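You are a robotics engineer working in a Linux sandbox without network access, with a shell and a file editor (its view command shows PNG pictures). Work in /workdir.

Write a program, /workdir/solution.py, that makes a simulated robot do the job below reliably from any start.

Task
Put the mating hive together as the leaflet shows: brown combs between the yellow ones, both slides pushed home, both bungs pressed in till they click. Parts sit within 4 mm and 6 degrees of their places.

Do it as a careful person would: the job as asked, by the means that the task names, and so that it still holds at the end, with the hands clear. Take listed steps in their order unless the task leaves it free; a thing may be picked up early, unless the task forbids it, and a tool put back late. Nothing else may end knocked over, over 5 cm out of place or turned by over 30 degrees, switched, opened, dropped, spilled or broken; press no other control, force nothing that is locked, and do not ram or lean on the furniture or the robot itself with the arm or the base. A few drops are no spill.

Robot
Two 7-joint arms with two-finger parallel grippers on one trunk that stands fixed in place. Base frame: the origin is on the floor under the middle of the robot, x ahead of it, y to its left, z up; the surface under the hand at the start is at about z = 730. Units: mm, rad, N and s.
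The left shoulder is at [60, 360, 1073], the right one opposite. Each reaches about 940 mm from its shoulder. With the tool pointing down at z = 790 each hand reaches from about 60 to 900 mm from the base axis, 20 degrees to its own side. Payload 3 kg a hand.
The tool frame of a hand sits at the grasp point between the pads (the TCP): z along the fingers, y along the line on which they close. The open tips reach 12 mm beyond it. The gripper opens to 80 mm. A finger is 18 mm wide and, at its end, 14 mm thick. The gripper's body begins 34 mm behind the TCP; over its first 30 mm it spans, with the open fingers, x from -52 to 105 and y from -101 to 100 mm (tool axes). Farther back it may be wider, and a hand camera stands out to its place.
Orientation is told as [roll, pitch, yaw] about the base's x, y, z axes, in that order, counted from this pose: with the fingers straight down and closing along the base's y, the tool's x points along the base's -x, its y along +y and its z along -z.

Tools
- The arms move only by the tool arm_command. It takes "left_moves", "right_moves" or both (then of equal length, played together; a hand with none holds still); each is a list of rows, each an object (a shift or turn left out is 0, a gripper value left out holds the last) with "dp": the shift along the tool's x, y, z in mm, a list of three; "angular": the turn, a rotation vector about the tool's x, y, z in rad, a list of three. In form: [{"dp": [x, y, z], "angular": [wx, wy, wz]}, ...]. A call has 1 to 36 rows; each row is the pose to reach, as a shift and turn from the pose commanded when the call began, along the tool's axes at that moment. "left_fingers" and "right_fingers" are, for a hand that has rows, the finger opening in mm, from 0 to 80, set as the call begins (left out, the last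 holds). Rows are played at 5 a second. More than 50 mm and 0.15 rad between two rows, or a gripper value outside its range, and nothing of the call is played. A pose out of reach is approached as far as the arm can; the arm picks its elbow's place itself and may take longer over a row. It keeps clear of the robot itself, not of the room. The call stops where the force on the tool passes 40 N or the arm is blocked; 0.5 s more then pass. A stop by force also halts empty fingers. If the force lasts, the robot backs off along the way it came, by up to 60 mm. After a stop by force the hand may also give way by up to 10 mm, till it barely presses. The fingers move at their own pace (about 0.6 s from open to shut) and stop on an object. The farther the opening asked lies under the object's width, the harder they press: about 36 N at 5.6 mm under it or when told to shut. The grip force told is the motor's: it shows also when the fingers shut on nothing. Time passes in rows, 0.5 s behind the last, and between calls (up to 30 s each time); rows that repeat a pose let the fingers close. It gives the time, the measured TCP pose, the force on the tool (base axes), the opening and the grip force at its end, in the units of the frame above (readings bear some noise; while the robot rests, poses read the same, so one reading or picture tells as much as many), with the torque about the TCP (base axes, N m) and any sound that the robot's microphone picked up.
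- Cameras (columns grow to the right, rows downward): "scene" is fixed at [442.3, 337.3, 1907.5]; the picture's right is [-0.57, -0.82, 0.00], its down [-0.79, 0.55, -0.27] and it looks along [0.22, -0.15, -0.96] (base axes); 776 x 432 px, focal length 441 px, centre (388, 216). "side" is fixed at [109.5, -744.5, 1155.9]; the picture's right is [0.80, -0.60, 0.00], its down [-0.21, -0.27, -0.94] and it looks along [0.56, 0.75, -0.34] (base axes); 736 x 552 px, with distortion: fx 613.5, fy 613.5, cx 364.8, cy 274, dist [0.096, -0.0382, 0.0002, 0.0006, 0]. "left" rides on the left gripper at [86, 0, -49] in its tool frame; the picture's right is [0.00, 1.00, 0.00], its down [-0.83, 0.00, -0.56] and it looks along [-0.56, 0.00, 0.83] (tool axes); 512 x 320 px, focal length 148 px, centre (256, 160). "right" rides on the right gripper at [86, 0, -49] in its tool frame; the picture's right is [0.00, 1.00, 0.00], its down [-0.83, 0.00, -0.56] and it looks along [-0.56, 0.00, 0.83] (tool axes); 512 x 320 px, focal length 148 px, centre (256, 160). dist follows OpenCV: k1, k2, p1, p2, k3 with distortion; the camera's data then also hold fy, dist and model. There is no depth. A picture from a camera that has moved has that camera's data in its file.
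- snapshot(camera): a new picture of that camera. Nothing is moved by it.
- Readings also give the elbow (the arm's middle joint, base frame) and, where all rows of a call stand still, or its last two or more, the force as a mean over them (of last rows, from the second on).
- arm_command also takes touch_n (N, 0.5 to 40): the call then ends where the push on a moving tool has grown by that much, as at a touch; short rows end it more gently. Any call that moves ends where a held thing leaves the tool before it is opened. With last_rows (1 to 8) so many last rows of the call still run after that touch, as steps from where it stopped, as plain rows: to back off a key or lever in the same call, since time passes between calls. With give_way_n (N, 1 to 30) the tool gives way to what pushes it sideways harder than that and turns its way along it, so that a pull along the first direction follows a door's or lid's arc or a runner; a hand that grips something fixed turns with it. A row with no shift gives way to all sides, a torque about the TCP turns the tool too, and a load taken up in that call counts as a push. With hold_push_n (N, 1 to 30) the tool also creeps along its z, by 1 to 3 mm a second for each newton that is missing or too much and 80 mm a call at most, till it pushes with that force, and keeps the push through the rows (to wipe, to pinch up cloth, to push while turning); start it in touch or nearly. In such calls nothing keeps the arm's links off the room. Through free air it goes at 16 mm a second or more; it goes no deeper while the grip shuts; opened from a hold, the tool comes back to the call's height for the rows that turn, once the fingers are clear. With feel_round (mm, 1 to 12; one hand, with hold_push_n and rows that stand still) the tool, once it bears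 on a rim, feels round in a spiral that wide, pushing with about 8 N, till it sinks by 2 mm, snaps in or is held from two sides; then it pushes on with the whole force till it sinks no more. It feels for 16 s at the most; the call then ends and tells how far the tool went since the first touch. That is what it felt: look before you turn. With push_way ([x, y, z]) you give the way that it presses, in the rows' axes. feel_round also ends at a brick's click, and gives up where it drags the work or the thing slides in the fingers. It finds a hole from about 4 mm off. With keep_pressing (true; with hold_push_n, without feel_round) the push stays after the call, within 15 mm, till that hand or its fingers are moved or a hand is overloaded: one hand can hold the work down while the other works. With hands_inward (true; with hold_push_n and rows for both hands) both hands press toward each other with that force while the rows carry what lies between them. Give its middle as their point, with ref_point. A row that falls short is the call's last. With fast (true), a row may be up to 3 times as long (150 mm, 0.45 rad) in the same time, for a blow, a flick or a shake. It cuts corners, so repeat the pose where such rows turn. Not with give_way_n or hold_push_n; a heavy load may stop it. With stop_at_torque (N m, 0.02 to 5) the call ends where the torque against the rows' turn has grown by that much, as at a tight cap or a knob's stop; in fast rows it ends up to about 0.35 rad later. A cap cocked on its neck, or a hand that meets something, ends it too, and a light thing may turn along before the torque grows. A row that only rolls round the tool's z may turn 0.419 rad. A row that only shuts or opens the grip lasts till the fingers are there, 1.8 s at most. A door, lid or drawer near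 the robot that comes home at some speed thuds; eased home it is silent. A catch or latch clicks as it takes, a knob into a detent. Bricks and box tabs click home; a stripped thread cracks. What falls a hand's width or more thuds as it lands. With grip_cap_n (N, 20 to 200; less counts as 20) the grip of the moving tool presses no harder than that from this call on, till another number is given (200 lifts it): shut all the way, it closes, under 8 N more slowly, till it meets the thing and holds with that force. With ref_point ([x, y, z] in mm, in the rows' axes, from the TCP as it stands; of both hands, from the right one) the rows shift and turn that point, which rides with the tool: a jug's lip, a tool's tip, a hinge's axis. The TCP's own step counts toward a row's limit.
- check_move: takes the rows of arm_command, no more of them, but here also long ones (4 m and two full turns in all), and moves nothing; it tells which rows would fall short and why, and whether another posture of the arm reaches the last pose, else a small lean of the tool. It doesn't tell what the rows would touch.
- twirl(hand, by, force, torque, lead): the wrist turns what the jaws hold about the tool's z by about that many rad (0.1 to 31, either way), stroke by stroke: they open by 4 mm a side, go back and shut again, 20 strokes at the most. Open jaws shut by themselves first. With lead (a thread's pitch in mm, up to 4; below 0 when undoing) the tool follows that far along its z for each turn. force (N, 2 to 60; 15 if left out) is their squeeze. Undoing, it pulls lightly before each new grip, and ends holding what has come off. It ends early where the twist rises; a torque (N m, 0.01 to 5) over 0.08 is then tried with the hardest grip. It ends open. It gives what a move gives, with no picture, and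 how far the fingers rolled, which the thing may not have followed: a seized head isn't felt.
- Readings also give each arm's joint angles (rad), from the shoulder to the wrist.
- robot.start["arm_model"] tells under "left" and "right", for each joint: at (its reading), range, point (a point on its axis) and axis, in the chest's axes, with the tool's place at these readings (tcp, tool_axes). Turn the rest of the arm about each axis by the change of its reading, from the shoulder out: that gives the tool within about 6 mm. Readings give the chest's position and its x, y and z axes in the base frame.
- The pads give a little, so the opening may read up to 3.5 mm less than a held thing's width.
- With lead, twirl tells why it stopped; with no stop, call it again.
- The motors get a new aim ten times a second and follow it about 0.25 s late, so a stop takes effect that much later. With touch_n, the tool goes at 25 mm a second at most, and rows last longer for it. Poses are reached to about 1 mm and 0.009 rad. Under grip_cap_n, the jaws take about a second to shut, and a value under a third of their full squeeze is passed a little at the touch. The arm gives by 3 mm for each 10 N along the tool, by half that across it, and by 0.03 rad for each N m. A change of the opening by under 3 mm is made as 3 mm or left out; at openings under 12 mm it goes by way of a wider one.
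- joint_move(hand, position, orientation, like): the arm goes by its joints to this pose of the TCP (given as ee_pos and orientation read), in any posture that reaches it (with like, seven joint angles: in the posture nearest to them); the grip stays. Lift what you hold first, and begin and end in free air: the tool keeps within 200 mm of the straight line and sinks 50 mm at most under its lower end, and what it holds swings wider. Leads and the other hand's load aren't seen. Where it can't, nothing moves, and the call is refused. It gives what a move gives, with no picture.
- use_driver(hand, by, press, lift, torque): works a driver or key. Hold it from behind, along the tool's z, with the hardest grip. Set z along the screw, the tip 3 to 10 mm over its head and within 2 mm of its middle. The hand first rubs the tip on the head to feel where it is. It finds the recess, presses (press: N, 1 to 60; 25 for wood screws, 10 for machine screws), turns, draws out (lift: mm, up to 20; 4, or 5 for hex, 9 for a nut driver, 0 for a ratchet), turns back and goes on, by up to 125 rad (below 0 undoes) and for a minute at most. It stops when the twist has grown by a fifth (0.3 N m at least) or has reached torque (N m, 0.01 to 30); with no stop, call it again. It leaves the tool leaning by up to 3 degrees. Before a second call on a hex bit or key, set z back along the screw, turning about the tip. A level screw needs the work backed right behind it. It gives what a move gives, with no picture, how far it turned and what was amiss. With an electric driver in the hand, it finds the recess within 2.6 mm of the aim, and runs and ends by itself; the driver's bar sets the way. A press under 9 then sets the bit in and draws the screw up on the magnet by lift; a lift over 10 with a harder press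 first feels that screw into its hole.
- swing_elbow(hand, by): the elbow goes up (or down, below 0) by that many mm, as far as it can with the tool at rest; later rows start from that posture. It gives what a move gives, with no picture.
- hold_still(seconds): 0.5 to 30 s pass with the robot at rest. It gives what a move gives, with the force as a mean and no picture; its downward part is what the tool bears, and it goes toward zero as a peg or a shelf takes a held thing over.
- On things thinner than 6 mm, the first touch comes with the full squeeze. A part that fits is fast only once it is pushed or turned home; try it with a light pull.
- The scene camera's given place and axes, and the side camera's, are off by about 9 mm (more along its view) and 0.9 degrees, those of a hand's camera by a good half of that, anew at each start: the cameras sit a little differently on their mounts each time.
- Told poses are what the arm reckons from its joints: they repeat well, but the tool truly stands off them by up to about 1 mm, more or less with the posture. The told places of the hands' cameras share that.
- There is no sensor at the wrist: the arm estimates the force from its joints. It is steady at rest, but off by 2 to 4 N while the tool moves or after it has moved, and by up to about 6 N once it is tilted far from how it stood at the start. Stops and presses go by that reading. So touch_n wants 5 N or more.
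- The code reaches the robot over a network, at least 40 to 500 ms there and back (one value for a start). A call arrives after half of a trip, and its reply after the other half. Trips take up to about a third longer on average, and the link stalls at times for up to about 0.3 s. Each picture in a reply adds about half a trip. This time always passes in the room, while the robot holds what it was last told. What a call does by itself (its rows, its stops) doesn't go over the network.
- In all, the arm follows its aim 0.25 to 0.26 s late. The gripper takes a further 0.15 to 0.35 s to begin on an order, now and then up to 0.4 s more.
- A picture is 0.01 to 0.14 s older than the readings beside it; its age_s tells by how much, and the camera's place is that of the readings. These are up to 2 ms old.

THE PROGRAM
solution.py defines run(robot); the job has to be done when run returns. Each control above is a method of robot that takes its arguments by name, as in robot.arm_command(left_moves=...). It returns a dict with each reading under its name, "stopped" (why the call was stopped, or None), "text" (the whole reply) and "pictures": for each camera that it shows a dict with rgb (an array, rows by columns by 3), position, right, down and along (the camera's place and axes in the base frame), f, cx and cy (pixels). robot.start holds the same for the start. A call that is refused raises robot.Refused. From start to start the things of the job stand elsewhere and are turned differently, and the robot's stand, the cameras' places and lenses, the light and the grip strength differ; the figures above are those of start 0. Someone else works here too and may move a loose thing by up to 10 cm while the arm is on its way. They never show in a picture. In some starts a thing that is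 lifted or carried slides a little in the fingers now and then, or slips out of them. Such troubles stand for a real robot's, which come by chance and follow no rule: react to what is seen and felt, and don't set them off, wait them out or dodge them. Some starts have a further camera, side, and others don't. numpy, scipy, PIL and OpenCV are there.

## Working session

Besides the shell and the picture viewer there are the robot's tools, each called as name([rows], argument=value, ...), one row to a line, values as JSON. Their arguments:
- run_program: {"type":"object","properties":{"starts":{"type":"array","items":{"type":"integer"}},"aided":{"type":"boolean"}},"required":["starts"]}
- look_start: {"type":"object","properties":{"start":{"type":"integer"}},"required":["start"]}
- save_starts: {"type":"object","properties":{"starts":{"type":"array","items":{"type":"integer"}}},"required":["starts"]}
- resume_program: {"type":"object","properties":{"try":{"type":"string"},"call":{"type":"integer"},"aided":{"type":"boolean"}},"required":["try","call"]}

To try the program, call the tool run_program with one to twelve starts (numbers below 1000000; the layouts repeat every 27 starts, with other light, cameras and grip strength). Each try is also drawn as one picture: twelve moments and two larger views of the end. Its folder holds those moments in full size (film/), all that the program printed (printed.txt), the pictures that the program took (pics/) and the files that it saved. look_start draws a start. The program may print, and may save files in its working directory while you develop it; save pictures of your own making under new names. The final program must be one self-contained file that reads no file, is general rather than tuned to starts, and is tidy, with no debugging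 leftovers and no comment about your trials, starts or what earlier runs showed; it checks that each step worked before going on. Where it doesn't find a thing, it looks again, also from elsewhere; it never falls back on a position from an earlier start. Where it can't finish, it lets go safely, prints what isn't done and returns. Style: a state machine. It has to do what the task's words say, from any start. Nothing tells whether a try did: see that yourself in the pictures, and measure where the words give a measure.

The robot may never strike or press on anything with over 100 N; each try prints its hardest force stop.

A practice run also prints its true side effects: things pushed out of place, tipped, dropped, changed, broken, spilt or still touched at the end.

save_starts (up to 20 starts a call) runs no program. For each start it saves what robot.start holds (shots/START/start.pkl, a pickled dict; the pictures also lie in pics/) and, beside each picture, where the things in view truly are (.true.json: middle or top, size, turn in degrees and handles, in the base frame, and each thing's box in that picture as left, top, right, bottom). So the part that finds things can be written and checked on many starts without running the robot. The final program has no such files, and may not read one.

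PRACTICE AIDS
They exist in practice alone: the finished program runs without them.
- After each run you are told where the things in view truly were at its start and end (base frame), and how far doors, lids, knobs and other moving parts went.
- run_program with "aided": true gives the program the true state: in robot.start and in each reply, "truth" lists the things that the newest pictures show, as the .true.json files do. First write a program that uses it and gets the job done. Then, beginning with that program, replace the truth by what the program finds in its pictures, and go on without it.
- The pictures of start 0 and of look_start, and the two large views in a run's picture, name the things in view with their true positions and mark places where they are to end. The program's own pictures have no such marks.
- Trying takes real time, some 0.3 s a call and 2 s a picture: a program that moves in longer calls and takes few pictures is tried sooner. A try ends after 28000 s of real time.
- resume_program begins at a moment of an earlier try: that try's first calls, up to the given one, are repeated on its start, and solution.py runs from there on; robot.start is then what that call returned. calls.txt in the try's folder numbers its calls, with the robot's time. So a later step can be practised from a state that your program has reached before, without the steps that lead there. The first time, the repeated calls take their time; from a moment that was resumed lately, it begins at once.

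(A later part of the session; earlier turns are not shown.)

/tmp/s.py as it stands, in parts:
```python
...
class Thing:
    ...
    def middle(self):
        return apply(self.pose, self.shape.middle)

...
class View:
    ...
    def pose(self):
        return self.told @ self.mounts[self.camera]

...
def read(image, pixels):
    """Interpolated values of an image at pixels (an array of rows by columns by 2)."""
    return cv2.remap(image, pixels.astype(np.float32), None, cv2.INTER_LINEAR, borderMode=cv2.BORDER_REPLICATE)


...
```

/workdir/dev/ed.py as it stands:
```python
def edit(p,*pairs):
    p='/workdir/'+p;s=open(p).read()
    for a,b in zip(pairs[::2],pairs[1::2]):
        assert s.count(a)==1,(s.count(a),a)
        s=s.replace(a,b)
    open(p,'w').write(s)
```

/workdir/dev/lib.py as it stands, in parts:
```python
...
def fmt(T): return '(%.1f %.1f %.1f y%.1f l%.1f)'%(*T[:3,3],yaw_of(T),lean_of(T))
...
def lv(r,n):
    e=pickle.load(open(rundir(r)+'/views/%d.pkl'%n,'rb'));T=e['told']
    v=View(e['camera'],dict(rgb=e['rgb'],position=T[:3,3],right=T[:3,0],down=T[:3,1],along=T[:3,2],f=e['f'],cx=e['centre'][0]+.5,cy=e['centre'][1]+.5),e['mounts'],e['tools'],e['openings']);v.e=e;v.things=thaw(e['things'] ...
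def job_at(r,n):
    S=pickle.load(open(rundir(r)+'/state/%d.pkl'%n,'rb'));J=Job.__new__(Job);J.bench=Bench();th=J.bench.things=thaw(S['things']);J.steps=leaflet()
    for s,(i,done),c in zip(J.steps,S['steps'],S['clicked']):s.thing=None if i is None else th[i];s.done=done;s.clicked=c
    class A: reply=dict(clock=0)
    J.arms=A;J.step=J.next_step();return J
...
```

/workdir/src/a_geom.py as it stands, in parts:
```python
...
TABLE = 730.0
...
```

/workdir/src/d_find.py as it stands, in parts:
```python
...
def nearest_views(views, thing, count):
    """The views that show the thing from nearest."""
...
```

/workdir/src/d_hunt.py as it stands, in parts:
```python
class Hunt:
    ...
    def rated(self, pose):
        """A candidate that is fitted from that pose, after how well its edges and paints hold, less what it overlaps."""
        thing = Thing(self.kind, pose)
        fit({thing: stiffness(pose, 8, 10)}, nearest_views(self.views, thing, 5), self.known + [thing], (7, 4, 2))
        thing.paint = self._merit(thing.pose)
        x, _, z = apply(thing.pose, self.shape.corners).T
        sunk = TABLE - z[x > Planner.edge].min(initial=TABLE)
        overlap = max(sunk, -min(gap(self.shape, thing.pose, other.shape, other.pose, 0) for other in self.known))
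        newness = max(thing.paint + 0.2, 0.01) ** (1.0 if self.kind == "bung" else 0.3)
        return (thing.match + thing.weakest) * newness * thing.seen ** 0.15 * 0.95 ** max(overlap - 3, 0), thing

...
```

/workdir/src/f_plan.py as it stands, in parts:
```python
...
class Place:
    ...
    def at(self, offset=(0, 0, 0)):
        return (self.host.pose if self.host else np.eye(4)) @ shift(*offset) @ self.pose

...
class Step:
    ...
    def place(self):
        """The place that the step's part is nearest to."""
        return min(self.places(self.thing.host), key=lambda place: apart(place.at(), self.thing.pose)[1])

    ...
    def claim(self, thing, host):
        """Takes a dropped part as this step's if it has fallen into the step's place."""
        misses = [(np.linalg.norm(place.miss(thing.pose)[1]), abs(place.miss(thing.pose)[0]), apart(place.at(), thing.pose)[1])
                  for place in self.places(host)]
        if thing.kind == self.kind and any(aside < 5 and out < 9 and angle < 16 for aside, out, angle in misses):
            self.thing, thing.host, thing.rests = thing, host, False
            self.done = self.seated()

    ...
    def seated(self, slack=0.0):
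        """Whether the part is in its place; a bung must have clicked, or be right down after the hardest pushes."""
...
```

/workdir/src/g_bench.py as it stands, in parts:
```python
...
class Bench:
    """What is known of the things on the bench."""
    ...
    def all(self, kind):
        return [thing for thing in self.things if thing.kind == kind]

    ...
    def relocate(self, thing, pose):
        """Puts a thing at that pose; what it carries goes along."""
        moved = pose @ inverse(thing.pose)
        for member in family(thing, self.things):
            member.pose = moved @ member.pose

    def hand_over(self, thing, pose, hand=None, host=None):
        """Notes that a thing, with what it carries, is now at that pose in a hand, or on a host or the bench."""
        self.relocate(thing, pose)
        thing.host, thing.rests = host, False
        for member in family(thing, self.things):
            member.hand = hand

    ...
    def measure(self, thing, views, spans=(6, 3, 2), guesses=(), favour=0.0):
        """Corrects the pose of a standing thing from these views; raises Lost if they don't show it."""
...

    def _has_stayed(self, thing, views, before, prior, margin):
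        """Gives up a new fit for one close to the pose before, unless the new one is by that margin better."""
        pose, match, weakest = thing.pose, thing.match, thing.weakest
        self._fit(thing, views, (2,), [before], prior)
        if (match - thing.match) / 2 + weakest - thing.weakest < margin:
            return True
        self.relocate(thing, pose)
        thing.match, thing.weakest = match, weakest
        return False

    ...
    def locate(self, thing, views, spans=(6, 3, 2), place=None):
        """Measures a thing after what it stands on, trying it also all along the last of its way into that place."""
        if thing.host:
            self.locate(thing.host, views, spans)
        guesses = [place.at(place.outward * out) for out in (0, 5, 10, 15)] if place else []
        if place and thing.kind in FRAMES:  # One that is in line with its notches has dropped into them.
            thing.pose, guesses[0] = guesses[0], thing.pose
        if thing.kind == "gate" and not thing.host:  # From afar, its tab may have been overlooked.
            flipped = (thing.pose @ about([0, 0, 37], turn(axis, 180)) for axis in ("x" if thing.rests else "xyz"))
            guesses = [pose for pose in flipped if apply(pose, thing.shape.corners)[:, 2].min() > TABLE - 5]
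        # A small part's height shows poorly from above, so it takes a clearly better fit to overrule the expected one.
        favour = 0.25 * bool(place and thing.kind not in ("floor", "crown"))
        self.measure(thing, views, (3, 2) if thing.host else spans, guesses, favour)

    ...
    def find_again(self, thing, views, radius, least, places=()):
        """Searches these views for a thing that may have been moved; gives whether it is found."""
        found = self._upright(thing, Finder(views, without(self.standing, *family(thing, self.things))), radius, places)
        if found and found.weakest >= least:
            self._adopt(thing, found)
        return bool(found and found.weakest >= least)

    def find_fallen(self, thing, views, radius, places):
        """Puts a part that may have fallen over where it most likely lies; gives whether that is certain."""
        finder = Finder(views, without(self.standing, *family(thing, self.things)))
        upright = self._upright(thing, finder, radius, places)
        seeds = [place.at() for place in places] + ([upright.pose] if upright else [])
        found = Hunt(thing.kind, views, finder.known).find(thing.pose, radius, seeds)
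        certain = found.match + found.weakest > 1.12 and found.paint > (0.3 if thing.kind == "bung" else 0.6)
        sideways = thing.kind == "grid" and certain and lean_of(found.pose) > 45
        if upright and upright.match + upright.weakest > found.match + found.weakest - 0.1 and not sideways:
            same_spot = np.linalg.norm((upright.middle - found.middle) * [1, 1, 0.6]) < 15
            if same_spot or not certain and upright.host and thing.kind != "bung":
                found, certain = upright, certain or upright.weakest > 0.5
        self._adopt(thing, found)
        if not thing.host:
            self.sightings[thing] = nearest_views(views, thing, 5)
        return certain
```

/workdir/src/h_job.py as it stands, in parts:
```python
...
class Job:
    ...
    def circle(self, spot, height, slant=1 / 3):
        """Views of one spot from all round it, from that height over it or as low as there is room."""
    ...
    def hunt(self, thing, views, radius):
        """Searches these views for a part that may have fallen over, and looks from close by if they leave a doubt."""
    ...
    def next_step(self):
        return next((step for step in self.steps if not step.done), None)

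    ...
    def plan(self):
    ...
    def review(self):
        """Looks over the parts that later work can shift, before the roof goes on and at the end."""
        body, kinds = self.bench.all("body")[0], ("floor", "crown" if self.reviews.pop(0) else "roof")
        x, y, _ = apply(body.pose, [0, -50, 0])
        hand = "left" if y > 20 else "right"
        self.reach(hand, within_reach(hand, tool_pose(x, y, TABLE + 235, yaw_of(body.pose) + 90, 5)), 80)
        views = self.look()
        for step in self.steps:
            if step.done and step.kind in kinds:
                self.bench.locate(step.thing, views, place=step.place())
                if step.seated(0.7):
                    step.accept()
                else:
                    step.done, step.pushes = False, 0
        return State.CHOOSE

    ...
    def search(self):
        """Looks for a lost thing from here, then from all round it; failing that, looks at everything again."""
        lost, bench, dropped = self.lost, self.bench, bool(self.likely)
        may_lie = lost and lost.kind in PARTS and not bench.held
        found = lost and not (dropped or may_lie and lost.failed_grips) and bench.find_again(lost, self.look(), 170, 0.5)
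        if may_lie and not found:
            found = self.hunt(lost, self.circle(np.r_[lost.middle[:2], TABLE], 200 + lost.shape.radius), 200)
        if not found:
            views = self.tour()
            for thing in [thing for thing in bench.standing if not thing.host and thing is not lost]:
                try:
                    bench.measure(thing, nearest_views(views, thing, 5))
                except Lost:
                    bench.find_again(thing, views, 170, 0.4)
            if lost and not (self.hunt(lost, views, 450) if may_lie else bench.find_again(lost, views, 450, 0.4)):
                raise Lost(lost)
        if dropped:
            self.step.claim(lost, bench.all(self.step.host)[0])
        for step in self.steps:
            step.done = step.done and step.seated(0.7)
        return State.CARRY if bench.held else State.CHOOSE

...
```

```bash
cd /workdir && cat > /tmp/e2.py <<'E'
exec(open('dev/ed.py').read())
edit('src/d_hunt.py','''(1.0 if self.kind == "bung" else 0.3)''','''(0.5 if self.kind == "bung" else 0.3)''')
edit('src/g_bench.py',
'''        certain = found.match + found.weakest > 1.12 and found.paint > (0.3 if thing.kind == "bung" else 0.6)
''','''        # On the bench, a bung may lie in deep shade.
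        least = 0.6 if thing.kind != "bung" else 0.3 if found.middle[2] > TABLE + 20 else 0.04
        certain = found.match + found.weakest > 1.12 and found.paint > least
''',
'''        if thing.host:
            self.locate(thing.host, views, spans)
''','''        # Little of the body shows from over a bung, so there the crown board tells whether the hive has moved.
        if thing.host and not (thing.kind == "bung" and self.shows(thing.host, views)):
            self.locate(thing.host, views, spans)
''',
'''    def _has_stayed(self''','''    def shows(self, thing, views):
        """Measures a standing thing; gives whether these views show it near where it was."""
        try:
            self.measure(thing, views, (3, 2) if thing.host else (6, 3, 2))
        except Lost:
            return False
        return True

    def _has_stayed(self''')
edit('src/h_job.py',
'''            found = self.hunt(lost, self.circle(np.r_[lost.middle[:2], TABLE], 200 + lost.shape.radius), 200)
''','''            views = self.circle(np.r_[lost.middle[:2], TABLE], 200 + lost.shape.radius)
            if lost.host:  # The mistake may be in where that stands.
                bench.shows(lost.host, views)
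            found = self.hunt(lost, views, 200)
''',
'''                try:
                    bench.measure(thing, nearest_views(views, thing, 5))
                except Lost:
                    bench.find_again(thing, views, 170, 0.4)
''','''                if not bench.shows(thing, nearest_views(views, thing, 5)):
                    bench.find_again(thing, views, 170, 0.4)
''',
'''        for step in self.steps:
            step.done = step.done and step.seated(0.7)
''','''        for step in self.steps:
            if step.thing and not (step.thing.host or step.thing.hand):
                step.claim(step.thing, bench.all(step.host)[0])
            step.done = step.done and step.seated(0.7)
''')
E
python /tmp/e2.py; cat > /tmp/v3.py <<'E'
exec(open('/workdir/dev/lib.py').read())
r='063_start330'
def B(n):
    b=Bench();b.things=lv(r,n).things;return b
b=B(341)
def show(b): print('   ',' '.join(t.kind+fmt(t.pose)+'w%.2f'%t.weakest for t in b.things if t.kind in('body','crown','floor')))
show(b)
bung=min(b.all('bung'),key=lambda t:t.pose[1,3])
for ns in ((341,342),(347,348)):
    b.locate(bung,[lv(r,n) for n in ns]);show(b)
for k in ('floor','crown'):
    b.locate(b.all(k)[0],[lv(r,n) for n in (351,352)]);show(b)
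print('wrong start');b=B(360);show(b)
print(b.shows(b.all('body')[0],[lv(r,n) for n in (360,362,364,366)]));show(b)
r='063_start341'
J=job_at(r,393)
V=[lv(r,n) for n in (396,398,400,402)]
lost=max(J.bench.all('bung'),key=lambda t:t.pose[2,3])
print(J.bench.find_fallen(lost,V,200,[]),fmt(lost.pose),lost.middle,lost.match,lost.weakest)
J.step.thing=None
for k in range(4):
    t0=time.time()
    try: s=J.plan()
    except Exception as e: print('EXC',e);break
    m=J.move;print(s,type(m).__name__,m.thing.kind,m.hand,fmt(m.thing.pose),'%.0fs'%(time.time()-t0))
    if isinstance(m,Transfer):
        end=m.track[-1] if m.track else m.place.at();print('   ->',fmt(end))
        if m.thing.kind=='bung' and m.place.host: 
            J.bench.hand_over(m.thing,end,host=m.place.host);J.step.thing=m.thing;J.step.done=True;J.step=J.next_step()
        else:
            J.bench.relocate(m.thing,end if m.track else m.place.settled)
    else: break
E
python /tmp/v3.py
```

```text
    body(728.8 20.5 730.0 y-89.7 l0.0)w0.00 floor(659.8 20.1 738.7 y-89.7 l0.0)w0.00 crown(730.1 17.8 856.1 y-89.6 l0.4)w0.00
    body(728.8 20.5 730.0 y-89.7 l0.0)w0.00 floor(659.8 20.1 738.7 y-89.7 l0.0)w0.00 crown(729.8 18.3 855.3 y-89.6 l1.0)w0.69
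    body(728.8 20.5 730.0 y-89.7 l0.0)w0.00 floor(659.8 20.1 738.7 y-89.7 l0.0)w0.00 crown(730.7 17.9 854.4 y-89.5 l1.4)w0.58
    body(728.9 20.2 730.0 y-89.9 l0.0)w0.60 floor(659.8 20.0 737.9 y-90.0 l1.0)w0.59 crown(730.8 17.6 854.4 y-89.8 l1.4)w0.58
    body(729.0 20.2 730.0 y-90.0 l0.0)w0.60 floor(659.8 20.0 737.9 y-90.1 l1.0)w0.59 crown(730.0 19.4 856.2 y-89.8 l0.5)w0.59
wrong start
    body(731.2 11.7 730.0 y-90.3 l0.0)w0.00 floor(662.2 12.0 738.7 y-90.3 l0.0)w0.00 crown(731.1 17.2 854.1 y-89.5 l1.5)w0.00
True
    body(729.5 20.5 730.0 y-89.6 l0.0)w0.64 floor(660.5 20.1 738.7 y-89.6 l0.0)w0.00 crown(729.3 26.0 854.1 y-88.8 l1.5)w0.00
Traceback (most recent call last):
  File "/tmp/v3.py", line 16, in <module>
    J=job_at(r,393)
  File "<string>", line 51, in job_at
FileNotFoundError: [Errno 2] No such file or directory: '/workdir/runs/063_start341/state/393.pkl'
```

```bash
cd /workdir && cat > /tmp/e3.py <<'E'
exec(open('dev/ed.py').read())
edit('src/g_bench.py','''(thing.kind == "bung" and self.shows(thing.host, views)):''','''(thing.kind == "bung" and self.shows(thing.host, views) and thing.host.weakest > 0.5):''')
E
python /tmp/e3.py; ls runs/063_start341/state | sort -n | tail -8 | tr '\n' ' '; sed -i 's/J=job_at(r,393)/J=job_at(r,377);J.bench.things=lv(r,396).things;S=pickle.load(open(rundir(r)+"\/state\/377.pkl","rb"))\nfor s,(i,d) in zip(J.steps,S["steps"]): s.thing=None if i is None else J.bench.things[i]/' /tmp/v3.py; python /tmp/v3.py | tail -12
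```

```text
236.pkl 260.pkl 283.pkl 307.pkl 331.pkl 354.pkl 377.pkl 555.pkl     body(728.8 20.5 730.0 y-89.7 l0.0)w0.00 floor(659.8 20.1 738.7 y-89.7 l0.0)w0.00 crown(729.8 18.3 855.3 y-89.6 l1.0)w0.69
    body(728.8 20.5 730.0 y-89.7 l0.0)w0.00 floor(659.8 20.1 738.7 y-89.7 l0.0)w0.00 crown(730.7 17.9 854.4 y-89.5 l1.4)w0.58
    body(728.9 20.2 730.0 y-89.9 l0.0)w0.60 floor(659.8 20.0 737.9 y-90.0 l1.0)w0.59 crown(730.8 17.6 854.4 y-89.8 l1.4)w0.58
    body(729.0 20.2 730.0 y-90.0 l0.0)w0.60 floor(659.8 20.0 737.9 y-90.1 l1.0)w0.59 crown(730.0 19.4 856.2 y-89.8 l0.5)w0.59
wrong start
    body(731.2 11.7 730.0 y-90.3 l0.0)w0.00 floor(662.2 12.0 738.7 y-90.3 l0.0)w0.00 crown(731.1 17.2 854.1 y-89.5 l1.5)w0.00
True
    body(729.5 20.5 730.0 y-89.6 l0.0)w0.64 floor(660.5 20.1 738.7 y-89.6 l0.0)w0.00 crown(729.3 26.0 854.1 y-88.8 l1.5)w0.00
True (756.3 -198.6 748.4 y-145.1 l95.3) [ 765.48627049 -192.27013213  747.34694541] 0.6887489587323933 0.5855790756256926
State.APPROACH Transfer bung right (654.1 -479.0 730.0 y-0.2 l0.0) 3s
   -> (757.3 48.5 855.7 y25.5 l0.3)
State.PULL Pull bung right (756.3 -198.6 748.4 y-145.1 l95.3) 42s
```

```bash
cd /workdir && cp -r src src_bak_13 && cat src/*.py > solution.py && awk 'length>130' solution.py; python -c "
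import ast;ast.parse(open('solution.py').read());import solution;print('ok')"; python -m pyflakes solution.py 2>&1 | head; grep -n "open(\|pickle\|truth\|/workdir" solution.py; cp solution.py clean_064.py; head -30 solution.py; tail -5 solution.py
```

```text
ok
python3.13: No module named pyflakes
"""Assembles the mating hive in the order of its leaflet.

Every part has a small polyhedral model.  The parts are found by colour in the
cameras' pictures, measured by fitting the models' edges, gripped in a way that
is both within reach and clear of the neighbours, guided in under the eyes of
both hand cameras, and measured again where they sit.  Units: mm, N, degrees.
"""
import itertools
import math
from collections import Counter, namedtuple
from dataclasses import dataclass, replace
from enum import Enum, auto
from functools import cached_property, lru_cache, partial

import cv2
import numpy as np
from scipy.ndimage import gaussian_filter
from scipy.sparse import csr_matrix
from scipy.sparse.csgraph import dijkstra
from scipy.spatial import ConvexHull
from scipy.spatial.transform import Rotation

HANDS = ("left", "right")
TABLE = 730.0
UP = np.array([0.0, 0.0, 1.0])


# ------------------------------------------------------------------ geometry

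def shift(x=0.0, y=0.0, z=0.0):
        return State.END


def run(robot):
    Job(robot).run()
```

run_program(starts=[342,343,344,345,346,347,348,349,350,351,352,353])

```text
start 342: the program ran to its end; ended at 734 s after 414 calls; force stops 0; side effects: none; picture: runs/064_start342/film.png
truly, at the start (base frame, mm): hive body middle [813.0, 20.0, 792.0], turned -91.0 degrees; floor slide middle [612.0, 26.0, 740.0], turned -90.0 degrees; entrance slide middle [632.0, -141.0, 743.0], turned -88.0 degrees; queen grid middle [682.0, -262.0, 788.0], turned -81.0 degrees; syrup feeder middle [601.0, -336.0, 779.0], turned -96.0 degrees; foundation frame middle [626.0, 299.0, 794.0], turned -87.0 degrees; comb frame middle [619.0, 419.0, 794.0], turned -87.0 degrees; comb frame middle [624.0, 339.0, 794.0], turned -87.0 degrees; comb frame middle [628.0, 259.0, 794.0], turned -87.0 degrees; foundation frame middle [621.0, 379.0, 794.0], turned -87.0 degrees; crown board middle [819.0, 379.0, 743.0], turned -86.0 degrees; hive roof middle [943.0, -355.0, 775.0], turned 22.0 degrees; cork bung middle [597.0, -419.0, 741.0], turned 163.0 degrees; cork bung middle [686.0, -447.0, 741.0], turned -12.0 degrees; frame rack middle [624.0, 339.0, 783.0], turned -87.0 degrees; slotted block middle [678.0, -236.0, 743.0], turned -81.0 degrees
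truly, at the end (base frame, mm): hive body middle [731.0, 8.0, 792.0], turned -90.0 degrees; floor slide middle [709.0, -11.0, 748.0], turned -90.0 degrees; entrance slide middle [730.0, 140.0, 785.0], turned -90.0 degrees; queen grid middle [731.0, -71.0, 800.0], turned -90.0 degrees; syrup feeder middle [732.0, -108.0, 797.0], turned -90.0 degrees; foundation frame middle [730.0, 93.0, 805.0], turned -89.0 degrees; comb frame middle [730.0, 22.0, 805.0], turned -90.0 degrees; comb frame middle [729.0, 57.0, 805.0], turned -90.0 degrees; comb frame middle [732.0, -13.0, 805.0], turned -90.0 degrees; foundation frame middle [732.0, -47.0, 805.0], turned 90.0 degrees; crown board middle [729.0, -11.0, 868.0], turned -90.0 degrees; hive roof middle [730.0, -12.0, 886.0], turned 90.0 degrees; frame rack middle [624.0, 339.0, 783.0], turned -87.0 degrees; slotted block middle [677.0, -235.0, 743.0], turned -81.0 degrees

start 343: the program ran to its end; ended at 794 s after 449 calls; force stops 0; side effects: none; picture: runs/064_start343/film.png
truly, at the start (base frame, mm): hive body middle [818.0, 22.0, 792.0], turned -89.0 degrees; floor slide middle [618.0, 12.0, 740.0], turned -75.0 degrees; entrance slide middle [650.0, -161.0, 772.0], turned -87.0 degrees; queen grid middle [653.0, -225.0, 788.0], turned -87.0 degrees; syrup feeder middle [694.0, -345.0, 779.0], turned -98.0 degrees; foundation frame middle [634.0, 255.0, 794.0], turned -78.0 degrees; comb frame middle [610.0, 373.0, 794.0], turned -78.0 degrees; comb frame middle [626.0, 295.0, 794.0], turned -78.0 degrees; comb frame middle [642.0, 216.0, 794.0], turned -78.0 degrees; foundation frame middle [618.0, 334.0, 794.0], turned -78.0 degrees; crown board middle [834.0, 363.0, 743.0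], turned -79.0 degrees; hive roof middle [949.0, -300.0, 775.0], turned -23.0 degrees; cork bung middle [590.0, -317.0, 741.0], turned -6.0 degrees; cork bung middle [725.0, -470.0, 741.0], turned 7.0 degrees; frame rack middle [626.0, 295.0, 783.0], turned -78.0 degrees; slotted block middle [652.0, -199.0, 743.0], turned -87.0 degrees
truly, at the end (base frame, mm): hive body middle [733.0, 25.0, 792.0], turned -89.0 degrees; floor slide middle [711.0, 7.0, 748.0], turned -89.0 degrees; entrance slide middle [732.0, 157.0, 785.0], turned -89.0 degrees; queen grid middle [734.0, -53.0, 800.0], turned -89.0 degrees; syrup feeder middle [734.0, -90.0, 797.0], turned -90.0 degrees; foundation frame middle [733.0, 110.0, 805.0], turned -89.0 degrees; comb frame middle [733.0, 40.0, 805.0], turned -89.0 degrees; comb frame middle [733.0, 75.0, 805.0], turned -89.0 degrees; comb frame middle [733.0, 5.0, 805.0], turned -89.0 degrees; foundation frame middle [733.0, -30.0, 805.0], turned -90.0 degrees; crown board middle [732.0, 7.0, 868.0], turned -89.0 degrees; hive roof middle [733.0, 7.0, 886.0], turned 91.0 degrees; cork bung middle [733.0, -73.0, 866.0], turned 25.0 degrees; frame rack middle [626.0, 295.0, 783.0], turned -78.0 degrees; slotted block middle [652.0, -199.0, 743.0], turned -87.0 degrees
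entrance slide: the block isn't where it was
crown board: the crown isn't where it was
bung 1: the bung isn't where it was

start 344: the program ran to its end; ended at 897 s after 446 calls; force stops 1, the hardest at 40 N; side effects: none; picture: runs/064_start344/film.png
truly, at the start (base frame, mm): hive body middle [835.0, 6.0, 792.0], turned -74.0 degrees; floor slide middle [616.0, 13.0, 740.0], turned -91.0 degrees; entrance slide middle [727.0, -204.0, 772.0], turned -103.0 degrees; queen grid middle [712.0, -267.0, 788.0], turned -103.0 degrees; syrup feeder middle [645.0, -458.0, 779.0], turned 144.0 degrees; foundation frame middle [603.0, 270.0, 794.0], turned -97.0 degrees; comb frame middle [618.0, 389.0, 794.0], turned -97.0 degrees; comb frame middle [608.0, 309.0, 794.0], turned -97.0 degrees; comb frame middle [598.0, 230.0, 794.0], turned -97.0 degrees; foundation frame middle [613.0, 349.0, 794.0], turned -97.0 degrees; crown board middle [793.0, 378.0, 743.0], turned -90.0 degrees; hive roof middle [947.0, -361.0, 775.0], turned 73.0 degrees; cork bung middle [569.0, -357.0, 741.0], turned 161.0 degrees; cork bung middle [757.0, -394.0, 741.0], turned 28.0 degrees; frame rack middle [608.0, 309.0, 783.0], turned -97.0 degrees
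truly, at the end (base frame, mm): hive body middle [731.0, 7.0, 792.0], turned -90.0 degrees; floor slide middle [709.0, -12.0, 748.0], turned -90.0 degrees; entrance slide middle [731.0, 139.0, 785.0], turned -90.0 degrees; queen grid middle [730.0, -72.0, 800.0], turned -90.0 degrees; syrup feeder middle [731.0, -109.0, 797.0], turned 90.0 degrees; foundation frame middle [730.0, 92.0, 805.0], turned -90.0 degrees; comb frame middle [730.0, 22.0, 805.0], turned -90.0 degrees; comb frame middle [731.0, 57.0, 805.0], turned -90.0 degrees; comb frame middle [731.0, -13.0, 805.0], turned -90.0 degrees; foundation frame middle [731.0, -49.0, 805.0], turned 90.0 degrees; crown board middle [730.0, -11.0, 868.0], turned -90.0 degrees; hive roof middle [731.0, -12.0, 886.0], turned 90.0 degrees; cork bung middle [730.0, -91.0, 867.0], turned 160.0 degrees; cork bung middle [731.0, 69.0, 866.0], turned 58.0 degrees; frame rack middle [608.0, 309.0, 783.0], turned -97.0 degrees; slotted block middle [719.0, -239.0, 743.0], turned -103.0 degrees
feeder: the feeder isn't where it was
crown board: the crown isn't where it was

start 345: the program ran to its end; ended at 933 s after 459 calls; force stops 0; side effects: none; picture: runs/064_start345/film.png
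truly, at the start (base frame, mm): hive body middle [863.0, 23.0, 792.0], turned -88.0 degrees; floor slide middle [632.0, 38.0, 740.0], turned -90.0 degrees; entrance slide middle [673.0, -158.0, 743.0], turned 113.0 degrees; queen grid middle [661.0, -265.0, 788.0], turned -98.0 degrees; syrup feeder middle [671.0, -510.0, 779.0], turned 81.0 degrees; foundation frame middle [631.0, 226.0, 794.0], turned -88.0 degrees; comb frame middle [628.0, 346.0, 794.0], turned -88.0 degrees; comb frame middle [630.0, 266.0, 794.0], turned -88.0 degrees; comb frame middle [633.0, 186.0, 794.0], turned -88.0 degrees; foundation frame middle [629.0, 306.0, 794.0], turned -88.0 degrees; crown board middle [799.0, 355.0, 743.0], turned -92.0 degrees; hive roof middle [924.0, -347.0, 775.0], turned 127.0 degrees; cork bung middle [685.0, -353.0, 741.0], turned 178.0 degrees; cork bung middle [670.0, -432.0, 741.0], turned 22.0 degrees; frame rack middle [630.0, 266.0, 783.0], turned -88.0 degrees; slotted block middle [664.0, -239.0, 743.0], turned -98.0 degrees
truly, at the end (base frame, mm): hive body middle [733.0, -13.0, 792.0], turned -90.0 degrees; floor slide middle [711.0, -31.0, 748.0], turned -90.0 degrees; entrance slide middle [732.0, 119.0, 785.0], turned -90.0 degrees; queen grid middle [734.0, -92.0, 800.0], turned -90.0 degrees; syrup feeder middle [733.0, -129.0, 797.0], turned 90.0 degrees; foundation frame middle [732.0, 71.0, 805.0], turned -90.0 degrees; comb frame middle [732.0, 2.0, 805.0], turned -90.0 degrees; comb frame middle [733.0, 36.0, 805.0], turned -90.0 degrees; comb frame middle [732.0, -33.0, 805.0], turned -90.0 degrees; foundation frame middle [734.0, -68.0, 805.0], turned 90.0 degrees; crown board middle [733.0, -33.0, 868.0], turned -90.0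 degrees; hive roof middle [732.0, -31.0, 886.0], turned 91.0 degrees; cork bung middle [733.0, 47.0, 867.0], turned -122.0 degrees; cork bung middle [734.0, -113.0, 866.0], turned 52.0 degrees; frame rack middle [630.0, 266.0, 783.0], turned -88.0 degrees; slotted block middle [664.0, -239.0, 743.0], turned -98.0 degrees
entrance slide: the gate isn't where it was

start 346: the program ran to its end; ended at 883 s after 432 calls; force stops 0; side effects: none; picture: runs/064_start346/film.png
truly, at the start (base frame, mm): hive body middle [828.0, 25.0, 792.0], turned -86.0 degrees; floor slide middle [627.0, 56.0, 740.0], turned -81.0 degrees; entrance slide middle [672.0, -151.0, 735.0], turned -89.0 degrees; queen grid middle [655.0, -266.0, 788.0], turned -102.0 degrees; syrup feeder middle [613.0, -502.0, 779.0], turned 115.0 degrees; foundation frame middle [600.0, 283.0, 794.0], turned -94.0 degrees; comb frame middle [608.0, 403.0, 794.0], turned -94.0 degrees; comb frame middle [603.0, 323.0, 794.0], turned -94.0 degrees; comb frame middle [597.0, 243.0, 794.0], turned -94.0 degrees; foundation frame middle [606.0, 363.0, 794.0], turned -94.0 degrees; crown board middle [817.0, 373.0, 743.0], turned -66.0 degrees; hive roof middle [899.0, -330.0, 775.0], turned -116.0 degrees; cork bung middle [565.0, -365.0, 741.0], turned -137.0 degrees; cork bung middle [632.0, -362.0, 741.0], turned -23.0 degrees; slotted block middle [660.0, -240.0, 743.0], turned -102.0 degrees; frame rack middle [603.0, 323.0, 783.0], turned -94.0 degrees
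truly, at the end (base frame, mm): hive body middle [731.0, 6.0, 792.0], turned -90.0 degrees; floor slide middle [709.0, -13.0, 748.0], turned -90.0 degrees; entrance slide middle [731.0, 138.0, 785.0], turned -90.0 degrees; queen grid middle [732.0, -72.0, 800.0], turned -90.0 degrees; syrup feeder middle [733.0, -110.0, 797.0], turned 90.0 degrees; foundation frame middle [731.0, 90.0, 805.0], turned -90.0 degrees; comb frame middle [730.0, 21.0, 805.0], turned -90.0 degrees; comb frame middle [730.0, 56.0, 805.0], turned -90.0 degrees; comb frame middle [730.0, -14.0, 805.0], turned -90.0 degrees; foundation frame middle [732.0, -49.0, 805.0], turned 90.0 degrees; crown board middle [731.0, -14.0, 868.0], turned -90.0 degrees; hive roof middle [731.0, -13.0, 886.0], turned -90.0 degrees; cork bung middle [731.0, 66.0, 866.0], turned -48.0 degrees; cork bung middle [731.0, -94.0, 866.0], turned 7.0 degrees; frame rack middle [603.0, 323.0, 783.0], turned -94.0 degrees; slotted block middle [661.0, -239.0, 743.0], turned -102.0 degrees

start 347: the program ran to its end; ended at 870 s after 441 calls; force stops 1, the hardest at 40 N; side effects: none; picture: runs/064_start347/film.png
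truly, at the start (base frame, mm): hive body middle [826.0, 109.0, 792.0], turned -89.0 degrees; floor slide middle [616.0, 59.0, 740.0], turned -90.0 degrees; entrance slide middle [599.0, -81.0, 743.0], turned 24.0 degrees; queen grid middle [723.0, -183.0, 788.0], turned -124.0 degrees; syrup feeder middle [638.0, -292.0, 779.0], turned -93.0 degrees; foundation frame middle [644.0, 336.0, 794.0], turned -73.0 degrees; comb frame middle [610.0, 451.0, 794.0], turned -73.0 degrees; comb frame middle [633.0, 375.0, 794.0], turned -73.0 degrees; comb frame middle [655.0, 298.0, 794.0], turned -73.0 degrees; foundation frame middle [621.0, 413.0, 794.0], turned -73.0 degrees; crown board middle [830.0, 432.0, 743.0], turned 87.0 degrees; hive roof middle [956.0, -289.0, 775.0], turned 81.0 degrees; cork bung middle [610.0, -361.0, 741.0], turned 177.0 degrees; cork bung middle [772.0, -370.0, 741.0], turned 5.0 degrees; frame rack middle [633.0, 375.0, 783.0], turned -73.0 degrees; slotted block middle [738.0, -161.0, 743.0], turned -124.0 degrees
truly, at the end (base frame, mm): hive body middle [733.0, 86.0, 792.0], turned -90.0 degrees; floor slide middle [710.0, 68.0, 748.0], turned -90.0 degrees; entrance slide middle [734.0, 219.0, 785.0], turned -90.0 degrees; queen grid middle [733.0, 8.0, 800.0], turned -91.0 degrees; syrup feeder middle [732.0, -29.0, 797.0], turned -91.0 degrees; foundation frame middle [733.0, 171.0, 805.0], turned -91.0 degrees; comb frame middle [732.0, 101.0, 805.0], turned -91.0 degrees; comb frame middle [733.0, 136.0, 805.0], turned -91.0 degrees; comb frame middle [733.0, 66.0, 805.0], turned -91.0 degrees; foundation frame middle [732.0, 31.0, 805.0], turned -91.0 degrees; crown board middle [732.0, 68.0, 868.0], turned 90.0 degrees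; hive roof middle [732.0, 69.0, 886.0], turned 90.0 degrees; cork bung middle [732.0, 148.0, 866.0], turned -93.0 degrees; cork bung middle [732.0, -12.0, 867.0], turned 35.0 degrees; frame rack middle [632.0, 377.0, 783.0], turned -73.0 degrees

start 348: the program ran to its end; ended at 769 s after 421 calls; force stops 0; side effects: none; picture: runs/064_start348/film.png
truly, at the start (base frame, mm): hive body middle [850.0, 46.0, 792.0], turned -93.0 degrees; floor slide middle [649.0, -21.0, 740.0], turned -103.0 degrees; entrance slide middle [672.0, -205.0, 772.0], turned -73.0 degrees; queen grid middle [690.0, -266.0, 788.0], turned -73.0 degrees; syrup feeder middle [728.0, -492.0, 779.0], turned 55.0 degrees; foundation frame middle [597.0, 234.0, 794.0], turned -90.0 degrees; comb frame middle [598.0, 354.0, 794.0], turned -90.0 degrees; comb frame middle [597.0, 274.0, 794.0], turned -90.0 degrees; comb frame middle [597.0, 194.0, 794.0], turned -90.0 degrees; foundation frame middle [598.0, 314.0, 794.0], turned -90.0 degrees; crown board middle [827.0, 362.0, 743.0], turned -89.0 degrees; hive roof middle [928.0, -286.0, 775.0], turned -178.0 degrees; cork bung middle [615.0, -420.0, 741.0], turned -20.0 degrees; cork bung middle [712.0, -341.0, 741.0], turned -31.0 degrees; frame rack middle [597.0, 274.0, 783.0], turned -90.0 degrees; slotted block middle [682.0, -241.0, 743.0], turned -73.0 degrees
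truly, at the end (base frame, mm): hive body middle [731.0, 0.0, 792.0], turned -90.0 degrees; floor slide middle [709.0, -18.0, 748.0], turned -90.0 degrees; entrance slide middle [732.0, 132.0, 785.0], turned -90.0 degrees; queen grid middle [731.0, -78.0, 800.0], turned -90.0 degrees; syrup feeder middle [731.0, -116.0, 797.0], turned 89.0 degrees; foundation frame middle [732.0, 84.0, 805.0], turned -90.0 degrees; comb frame middle [730.0, 15.0, 805.0], turned -90.0 degrees; comb frame middle [731.0, 49.0, 805.0], turned -90.0 degrees; comb frame middle [732.0, -20.0, 805.0], turned -90.0 degrees; foundation frame middle [732.0, -56.0, 805.0], turned 90.0 degrees; crown board middle [731.0, -19.0, 868.0], turned -90.0 degrees; hive roof middle [731.0, -18.0, 886.0], turned -90.0 degrees; cork bung middle [731.0, -99.0, 866.0], turned 10.0 degrees; cork bung middle [731.0, 61.0, 867.0], turned -31.0 degrees; frame rack middle [597.0, 274.0, 783.0], turned -90.0 degrees; slotted block middle [682.0, -241.0, 743.0], turned -73.0 degrees

start 349: the program ran to its end; ended at 691 s after 393 calls; force stops 0; side effects: none; picture: runs/064_start349/film.png
truly, at the start (base frame, mm): hive body middle [845.0, 23.0, 792.0], turned -82.0 degrees; floor slide middle [607.0, 35.0, 740.0], turned -89.0 degrees; entrance slide middle [648.0, -186.0, 772.0], turned -82.0 degrees; queen grid middle [657.0, -249.0, 788.0], turned -82.0 degrees; syrup feeder middle [603.0, -329.0, 779.0], turned -78.0 degrees; foundation frame middle [615.0, 300.0, 794.0], turned -108.0 degrees; comb frame middle [653.0, 414.0, 794.0], turned -108.0 degrees; comb frame middle [628.0, 338.0, 794.0], turned -108.0 degrees; comb frame middle [603.0, 262.0, 794.0], turned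 -108.0 degrees; foundation frame middle [640.0, 376.0, 794.0], turned -108.0 degrees; crown board middle [844.0, 435.0, 743.0], turned -97.0 degrees; hive roof middle [936.0, -387.0, 775.0], turned -157.0 degrees; cork bung middle [621.0, -461.0, 741.0], turned 3.0 degrees; cork bung middle [701.0, -429.0, 741.0], turned -66.0 degrees; slotted block middle [653.0, -223.0, 743.0], turned -82.0 degrees; frame rack middle [628.0, 338.0, 783.0], turned -108.0 degrees
truly, at the end (base frame, mm): hive body middle [732.0, 7.0, 792.0], turned -90.0 degrees; floor slide middle [710.0, -12.0, 748.0], turned -90.0 degrees; entrance slide middle [732.0, 139.0, 785.0], turned -90.0 degrees; queen grid middle [732.0, -72.0, 800.0], turned -90.0 degrees; syrup feeder middle [732.0, -109.0, 797.0], turned -90.0 degrees; foundation frame middle [733.0, 91.0, 805.0], turned -90.0 degrees; comb frame middle [731.0, 21.0, 805.0], turned -90.0 degrees; comb frame middle [731.0, 57.0, 805.0], turned -90.0 degrees; comb frame middle [731.0, -14.0, 805.0], turned -90.0 degrees; foundation frame middle [731.0, -48.0, 805.0], turned 90.0 degrees; crown board middle [731.0, -11.0, 868.0], turned -90.0 degrees; hive roof middle [730.0, -12.0, 886.0], turned -90.0 degrees; cork bung middle [731.0, -91.0, 866.0], turned 33.0 degrees; frame rack middle [628.0, 338.0, 783.0], turned -108.0 degrees; slotted block middle [653.0, -222.0, 743.0], turned -82.0 degrees

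start 350: the program ran to its end; ended at 1233 s after 613 calls; force stops 0; side effects: none; picture: runs/064_start350/film.png
truly, at the start (base frame, mm): hive body middle [879.0, -15.0, 792.0], turned -101.0 degrees; floor slide middle [678.0, -37.0, 740.0], turned -93.0 degrees; entrance slide middle [678.0, -194.0, 772.0], turned -86.0 degrees; queen grid middle [682.0, -258.0, 788.0], turned -86.0 degrees; syrup feeder middle [652.0, -362.0, 779.0], turned -78.0 degrees; foundation frame middle [648.0, 157.0, 794.0], turned -92.0 degrees; comb frame middle [652.0, 277.0, 794.0], turned -92.0 degrees; comb frame middle [649.0, 197.0, 794.0], turned -92.0 degrees; comb frame middle [647.0, 117.0, 794.0], turned -92.0 degrees; foundation frame middle [651.0, 237.0, 794.0], turned -92.0 degrees; crown board middle [847.0, 332.0, 743.0], turned -104.0 degrees; hive roof middle [965.0, -400.0, 775.0], turned 157.0 degrees; cork bung middle [749.0, -380.0, 741.0], turned -23.0 degrees; cork bung middle [727.0, -464.0, 741.0], turned -137.0 degrees; frame rack middle [649.0, 197.0, 783.0], turned -92.0 degrees; slotted block middle [680.0, -231.0, 743.0], turned -86.0 degrees
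truly, at the end (base frame, mm): hive body middle [792.0, -14.0, 792.0], turned -100.0 degrees; floor slide middle [767.0, -28.0, 748.0], turned -100.0 degrees; entrance slide middle [816.0, 115.0, 785.0], turned -101.0 degrees; queen grid middle [777.0, -92.0, 800.0], turned -100.0 degrees; syrup feeder middle [772.0, -127.0, 797.0], turned -100.0 degrees; foundation frame middle [807.0, 69.0, 805.0], turned -101.0 degrees; comb frame middle [794.0, 1.0, 805.0], turned -100.0 degrees; comb frame middle [800.0, 35.0, 805.0], turned -100.0 degrees; comb frame middle [788.0, -34.0, 805.0], turned -100.0 degrees; foundation frame middle [783.0, -69.0, 805.0], turned 80.0 degrees; crown board middle [790.0, -29.0, 868.0], turned -100.0 degrees; hive roof middle [790.0, -31.0, 886.0], turned -100.0 degrees; cork bung middle [804.0, 49.0, 867.0], turned -5.0 degrees; cork bung middle [776.0, -108.0, 866.0], turned -117.0 degrees; frame rack middle [649.0, 198.0, 783.0], turned -92.0 degrees; slotted block middle [680.0, -232.0, 743.0], turned -86.0 degrees
brown comb 1: the left arm stopped: stopped in row 7 (left hand): the held thing left the tool; the commanded pose is now the measured one
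yellow frame by the grid: the left arm stopped: stopped in row 4 (left hand): the held thing left the tool; the commanded pose is now the measured one
crown board: the crown isn't where it was

start 351: the program ran to its end; ended at 864 s after 461 calls; force stops 0; side effects: none; picture: runs/064_start351/film.png
truly, at the start (base frame, mm): hive body middle [847.0, 42.0, 792.0], turned -81.0 degrees; floor slide middle [630.0, 35.0, 740.0], turned -88.0 degrees; entrance slide middle [623.0, -138.0, 772.0], turned -76.0 degrees; queen grid middle [639.0, -200.0, 788.0], turned -76.0 degrees; syrup feeder middle [630.0, -287.0, 779.0], turned -91.0 degrees; foundation frame middle [607.0, 262.0, 794.0], turned -87.0 degrees; comb frame middle [601.0, 382.0, 794.0], turned -87.0 degrees; comb frame middle [605.0, 302.0, 794.0], turned -87.0 degrees; comb frame middle [609.0, 222.0, 794.0], turned -87.0 degrees; foundation frame middle [603.0, 342.0, 794.0], turned -87.0 degrees; crown board middle [795.0, 406.0, 743.0], turned -99.0 degrees; hive roof middle [893.0, -335.0, 775.0], turned -13.0 degrees; cork bung middle [594.0, -383.0, 741.0], turned -19.0 degrees; cork bung middle [652.0, -360.0, 741.0], turned -16.0 degrees; slotted block middle [632.0, -174.0, 743.0], turned -76.0 degrees; frame rack middle [605.0, 302.0, 783.0], turned -87.0 degrees
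truly, at the end (base frame, mm): hive body middle [758.0, 25.0, 792.0], turned -80.0 degrees; floor slide middle [739.0, 4.0, 748.0], turned -80.0 degrees; entrance slide middle [735.0, 155.0, 785.0], turned -80.0 degrees; queen grid middle [771.0, -53.0, 800.0], turned -80.0 degrees; syrup feeder middle [777.0, -88.0, 797.0], turned -80.0 degrees; foundation frame middle [744.0, 108.0, 805.0], turned -80.0 degrees; comb frame middle [754.0, 40.0, 805.0], turned -80.0 degrees; comb frame middle [748.0, 74.0, 805.0], turned -80.0 degrees; comb frame middle [762.0, 6.0, 805.0], turned 100.0 degrees; foundation frame middle [768.0, -29.0, 805.0], turned 100.0 degrees; crown board middle [762.0, 5.0, 868.0], turned -80.0 degrees; hive roof middle [761.0, 6.0, 886.0], turned 100.0 degrees; cork bung middle [775.0, -74.0, 866.0], turned -39.0 degrees; frame rack middle [604.0, 303.0, 783.0], turned -87.0 degrees; slotted block middle [632.0, -173.0, 743.0], turned -75.0 degrees
brown comb 2: the left arm stopped: stopped in row 7 (left hand): the held thing left the tool; the commanded pose is now the measured one

start 352: the program ran to its end; ended at 873 s after 407 calls; force stops 0; side effects: none; picture: runs/064_start352/film.png
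truly, at the start (base frame, mm): hive body middle [897.0, -13.0, 792.0], turned -164.0 degrees; floor slide middle [629.0, 70.0, 740.0], turned -86.0 degrees; entrance slide middle [624.0, -95.0, 772.0], turned -79.0 degrees; queen grid middle [636.0, -158.0, 788.0], turned -79.0 degrees; syrup feeder middle [651.0, -257.0, 779.0], turned -102.0 degrees; foundation frame middle [616.0, 279.0, 794.0], turned -108.0 degrees; comb frame middle [653.0, 393.0, 794.0], turned -108.0 degrees; comb frame middle [629.0, 317.0, 794.0], turned -108.0 degrees; comb frame middle [604.0, 241.0, 794.0], turned -108.0 degrees; foundation frame middle [641.0, 355.0, 794.0], turned -108.0 degrees; crown board middle [835.0, 433.0, 743.0], turned -92.0 degrees; hive roof middle [840.0, -311.0, 775.0], turned 102.0 degrees; cork bung middle [608.0, -336.0, 741.0], turned -30.0 degrees; cork bung middle [677.0, -400.0, 741.0], turned -118.0 degrees; frame rack middle [629.0, 317.0, 783.0], turned -108.0 degrees; slotted block middle [631.0, -132.0, 743.0], turned -79.0 degrees
truly, at the end (base frame, mm): hive body middle [767.0, 37.0, 792.0], turned -80.0 degrees; floor slide middle [749.0, 15.0, 748.0], turned -80.0 degrees; entrance slide middle [745.0, 167.0, 785.0], turned -80.0 degrees; queen grid middle [780.0, -41.0, 800.0], turned -80.0 degrees; syrup feeder middle [787.0, -77.0, 797.0], turned -80.0 degrees; foundation frame middle [751.0, 121.0, 805.0], turned -80.0 degrees; comb frame middle [763.0, 52.0, 805.0], turned -80.0 degrees; comb frame middle [758.0, 86.0, 805.0], turned -80.0 degrees; comb frame middle [771.0, 18.0, 805.0], turned 100.0 degrees; foundation frame middle [777.0, -18.0, 805.0], turned 100.0 degrees; crown board middle [771.0, 21.0, 868.0], turned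 -80.0 degrees; hive roof middle [770.0, 20.0, 886.0], turned 100.0 degrees; cork bung middle [757.0, 100.0, 866.0], turned -51.0 degrees; cork bung middle [784.0, -58.0, 866.0], turned -78.0 degrees; frame rack middle [629.0, 317.0, 783.0], turned -108.0 degrees; slotted block middle [631.0, -132.0, 743.0], turned -79.0 degrees

start 353: the program ran to its end; ended at 203 s after 68 calls; force stops 0; side effects: none; picture: runs/064_start353/film.png
truly, at the start (base frame, mm): hive body middle [830.0, 67.0, 792.0], turned 83.0 degrees; floor slide middle [625.0, 61.0, 740.0], turned 90.0 degrees; entrance slide middle [644.0, -182.0, 772.0], turned -93.0 degrees; queen grid middle [641.0, -246.0, 788.0], turned -93.0 degrees; syrup feeder middle [617.0, -323.0, 779.0], turned -75.0 degrees; foundation frame middle [632.0, 296.0, 794.0], turned -92.0 degrees; comb frame middle [637.0, 416.0, 794.0], turned -92.0 degrees; comb frame middle [633.0, 336.0, 794.0], turned -92.0 degrees; comb frame middle [630.0, 256.0, 794.0], turned -92.0 degrees; foundation frame middle [635.0, 376.0, 794.0], turned -92.0 degrees; crown board middle [816.0, 449.0, 743.0], turned 84.0 degrees; hive roof middle [922.0, -360.0, 775.0], turned -155.0 degrees; cork bung middle [606.0, -467.0, 741.0], turned 104.0 degrees; cork bung middle [692.0, -422.0, 741.0], turned 18.0 degrees; frame rack middle [633.0, 336.0, 783.0], turned -92.0 degrees; slotted block middle [642.0, -219.0, 743.0], turned -93.0 degrees
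truly, at the end (base frame, mm): hive body middle [830.0, 67.0, 792.0], turned 83.0 degrees; floor slide middle [625.0, 61.0, 740.0], turned 90.0 degrees; entrance slide middle [644.0, -182.0, 772.0], turned -93.0 degrees; queen grid middle [641.0, -246.0, 788.0], turned -93.0 degrees; syrup feeder middle [617.0, -323.0, 779.0], turned -75.0 degrees; foundation frame middle [632.0, 296.0, 794.0], turned -92.0 degrees; comb frame middle [637.0, 416.0, 794.0], turned -92.0 degrees; comb frame middle [633.0, 336.0, 794.0], turned -92.0 degrees; comb frame middle [630.0, 256.0, 794.0], turned -92.0 degrees; foundation frame middle [635.0, 376.0, 794.0], turned -92.0 degrees; crown board middle [816.0, 449.0, 743.0], turned 84.0 degrees; hive roof middle [922.0, -360.0, 775.0], turned -155.0 degrees; cork bung middle [606.0, -467.0, 741.0], turned 104.0 degrees; cork bung middle [692.0, -422.0, 741.0], turned 18.0 degrees; frame rack middle [633.0, 336.0, 783.0], turned -92.0 degrees; slotted block middle [642.0, -219.0, 743.0], turned -93.0 degrees
Not found: floor
Not done: floor slide
Not done: entrance slide
Not done: queen grid
Not done: feeder
Not done: brown comb 2
Not done: brown comb 1
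Not done: brown comb 3
Not done: yellow frame by the grid
Not done: yellow frame by the entrance
Not done: crown board
Not done: bung 1
Not done: bung 2
Not done: roof
```

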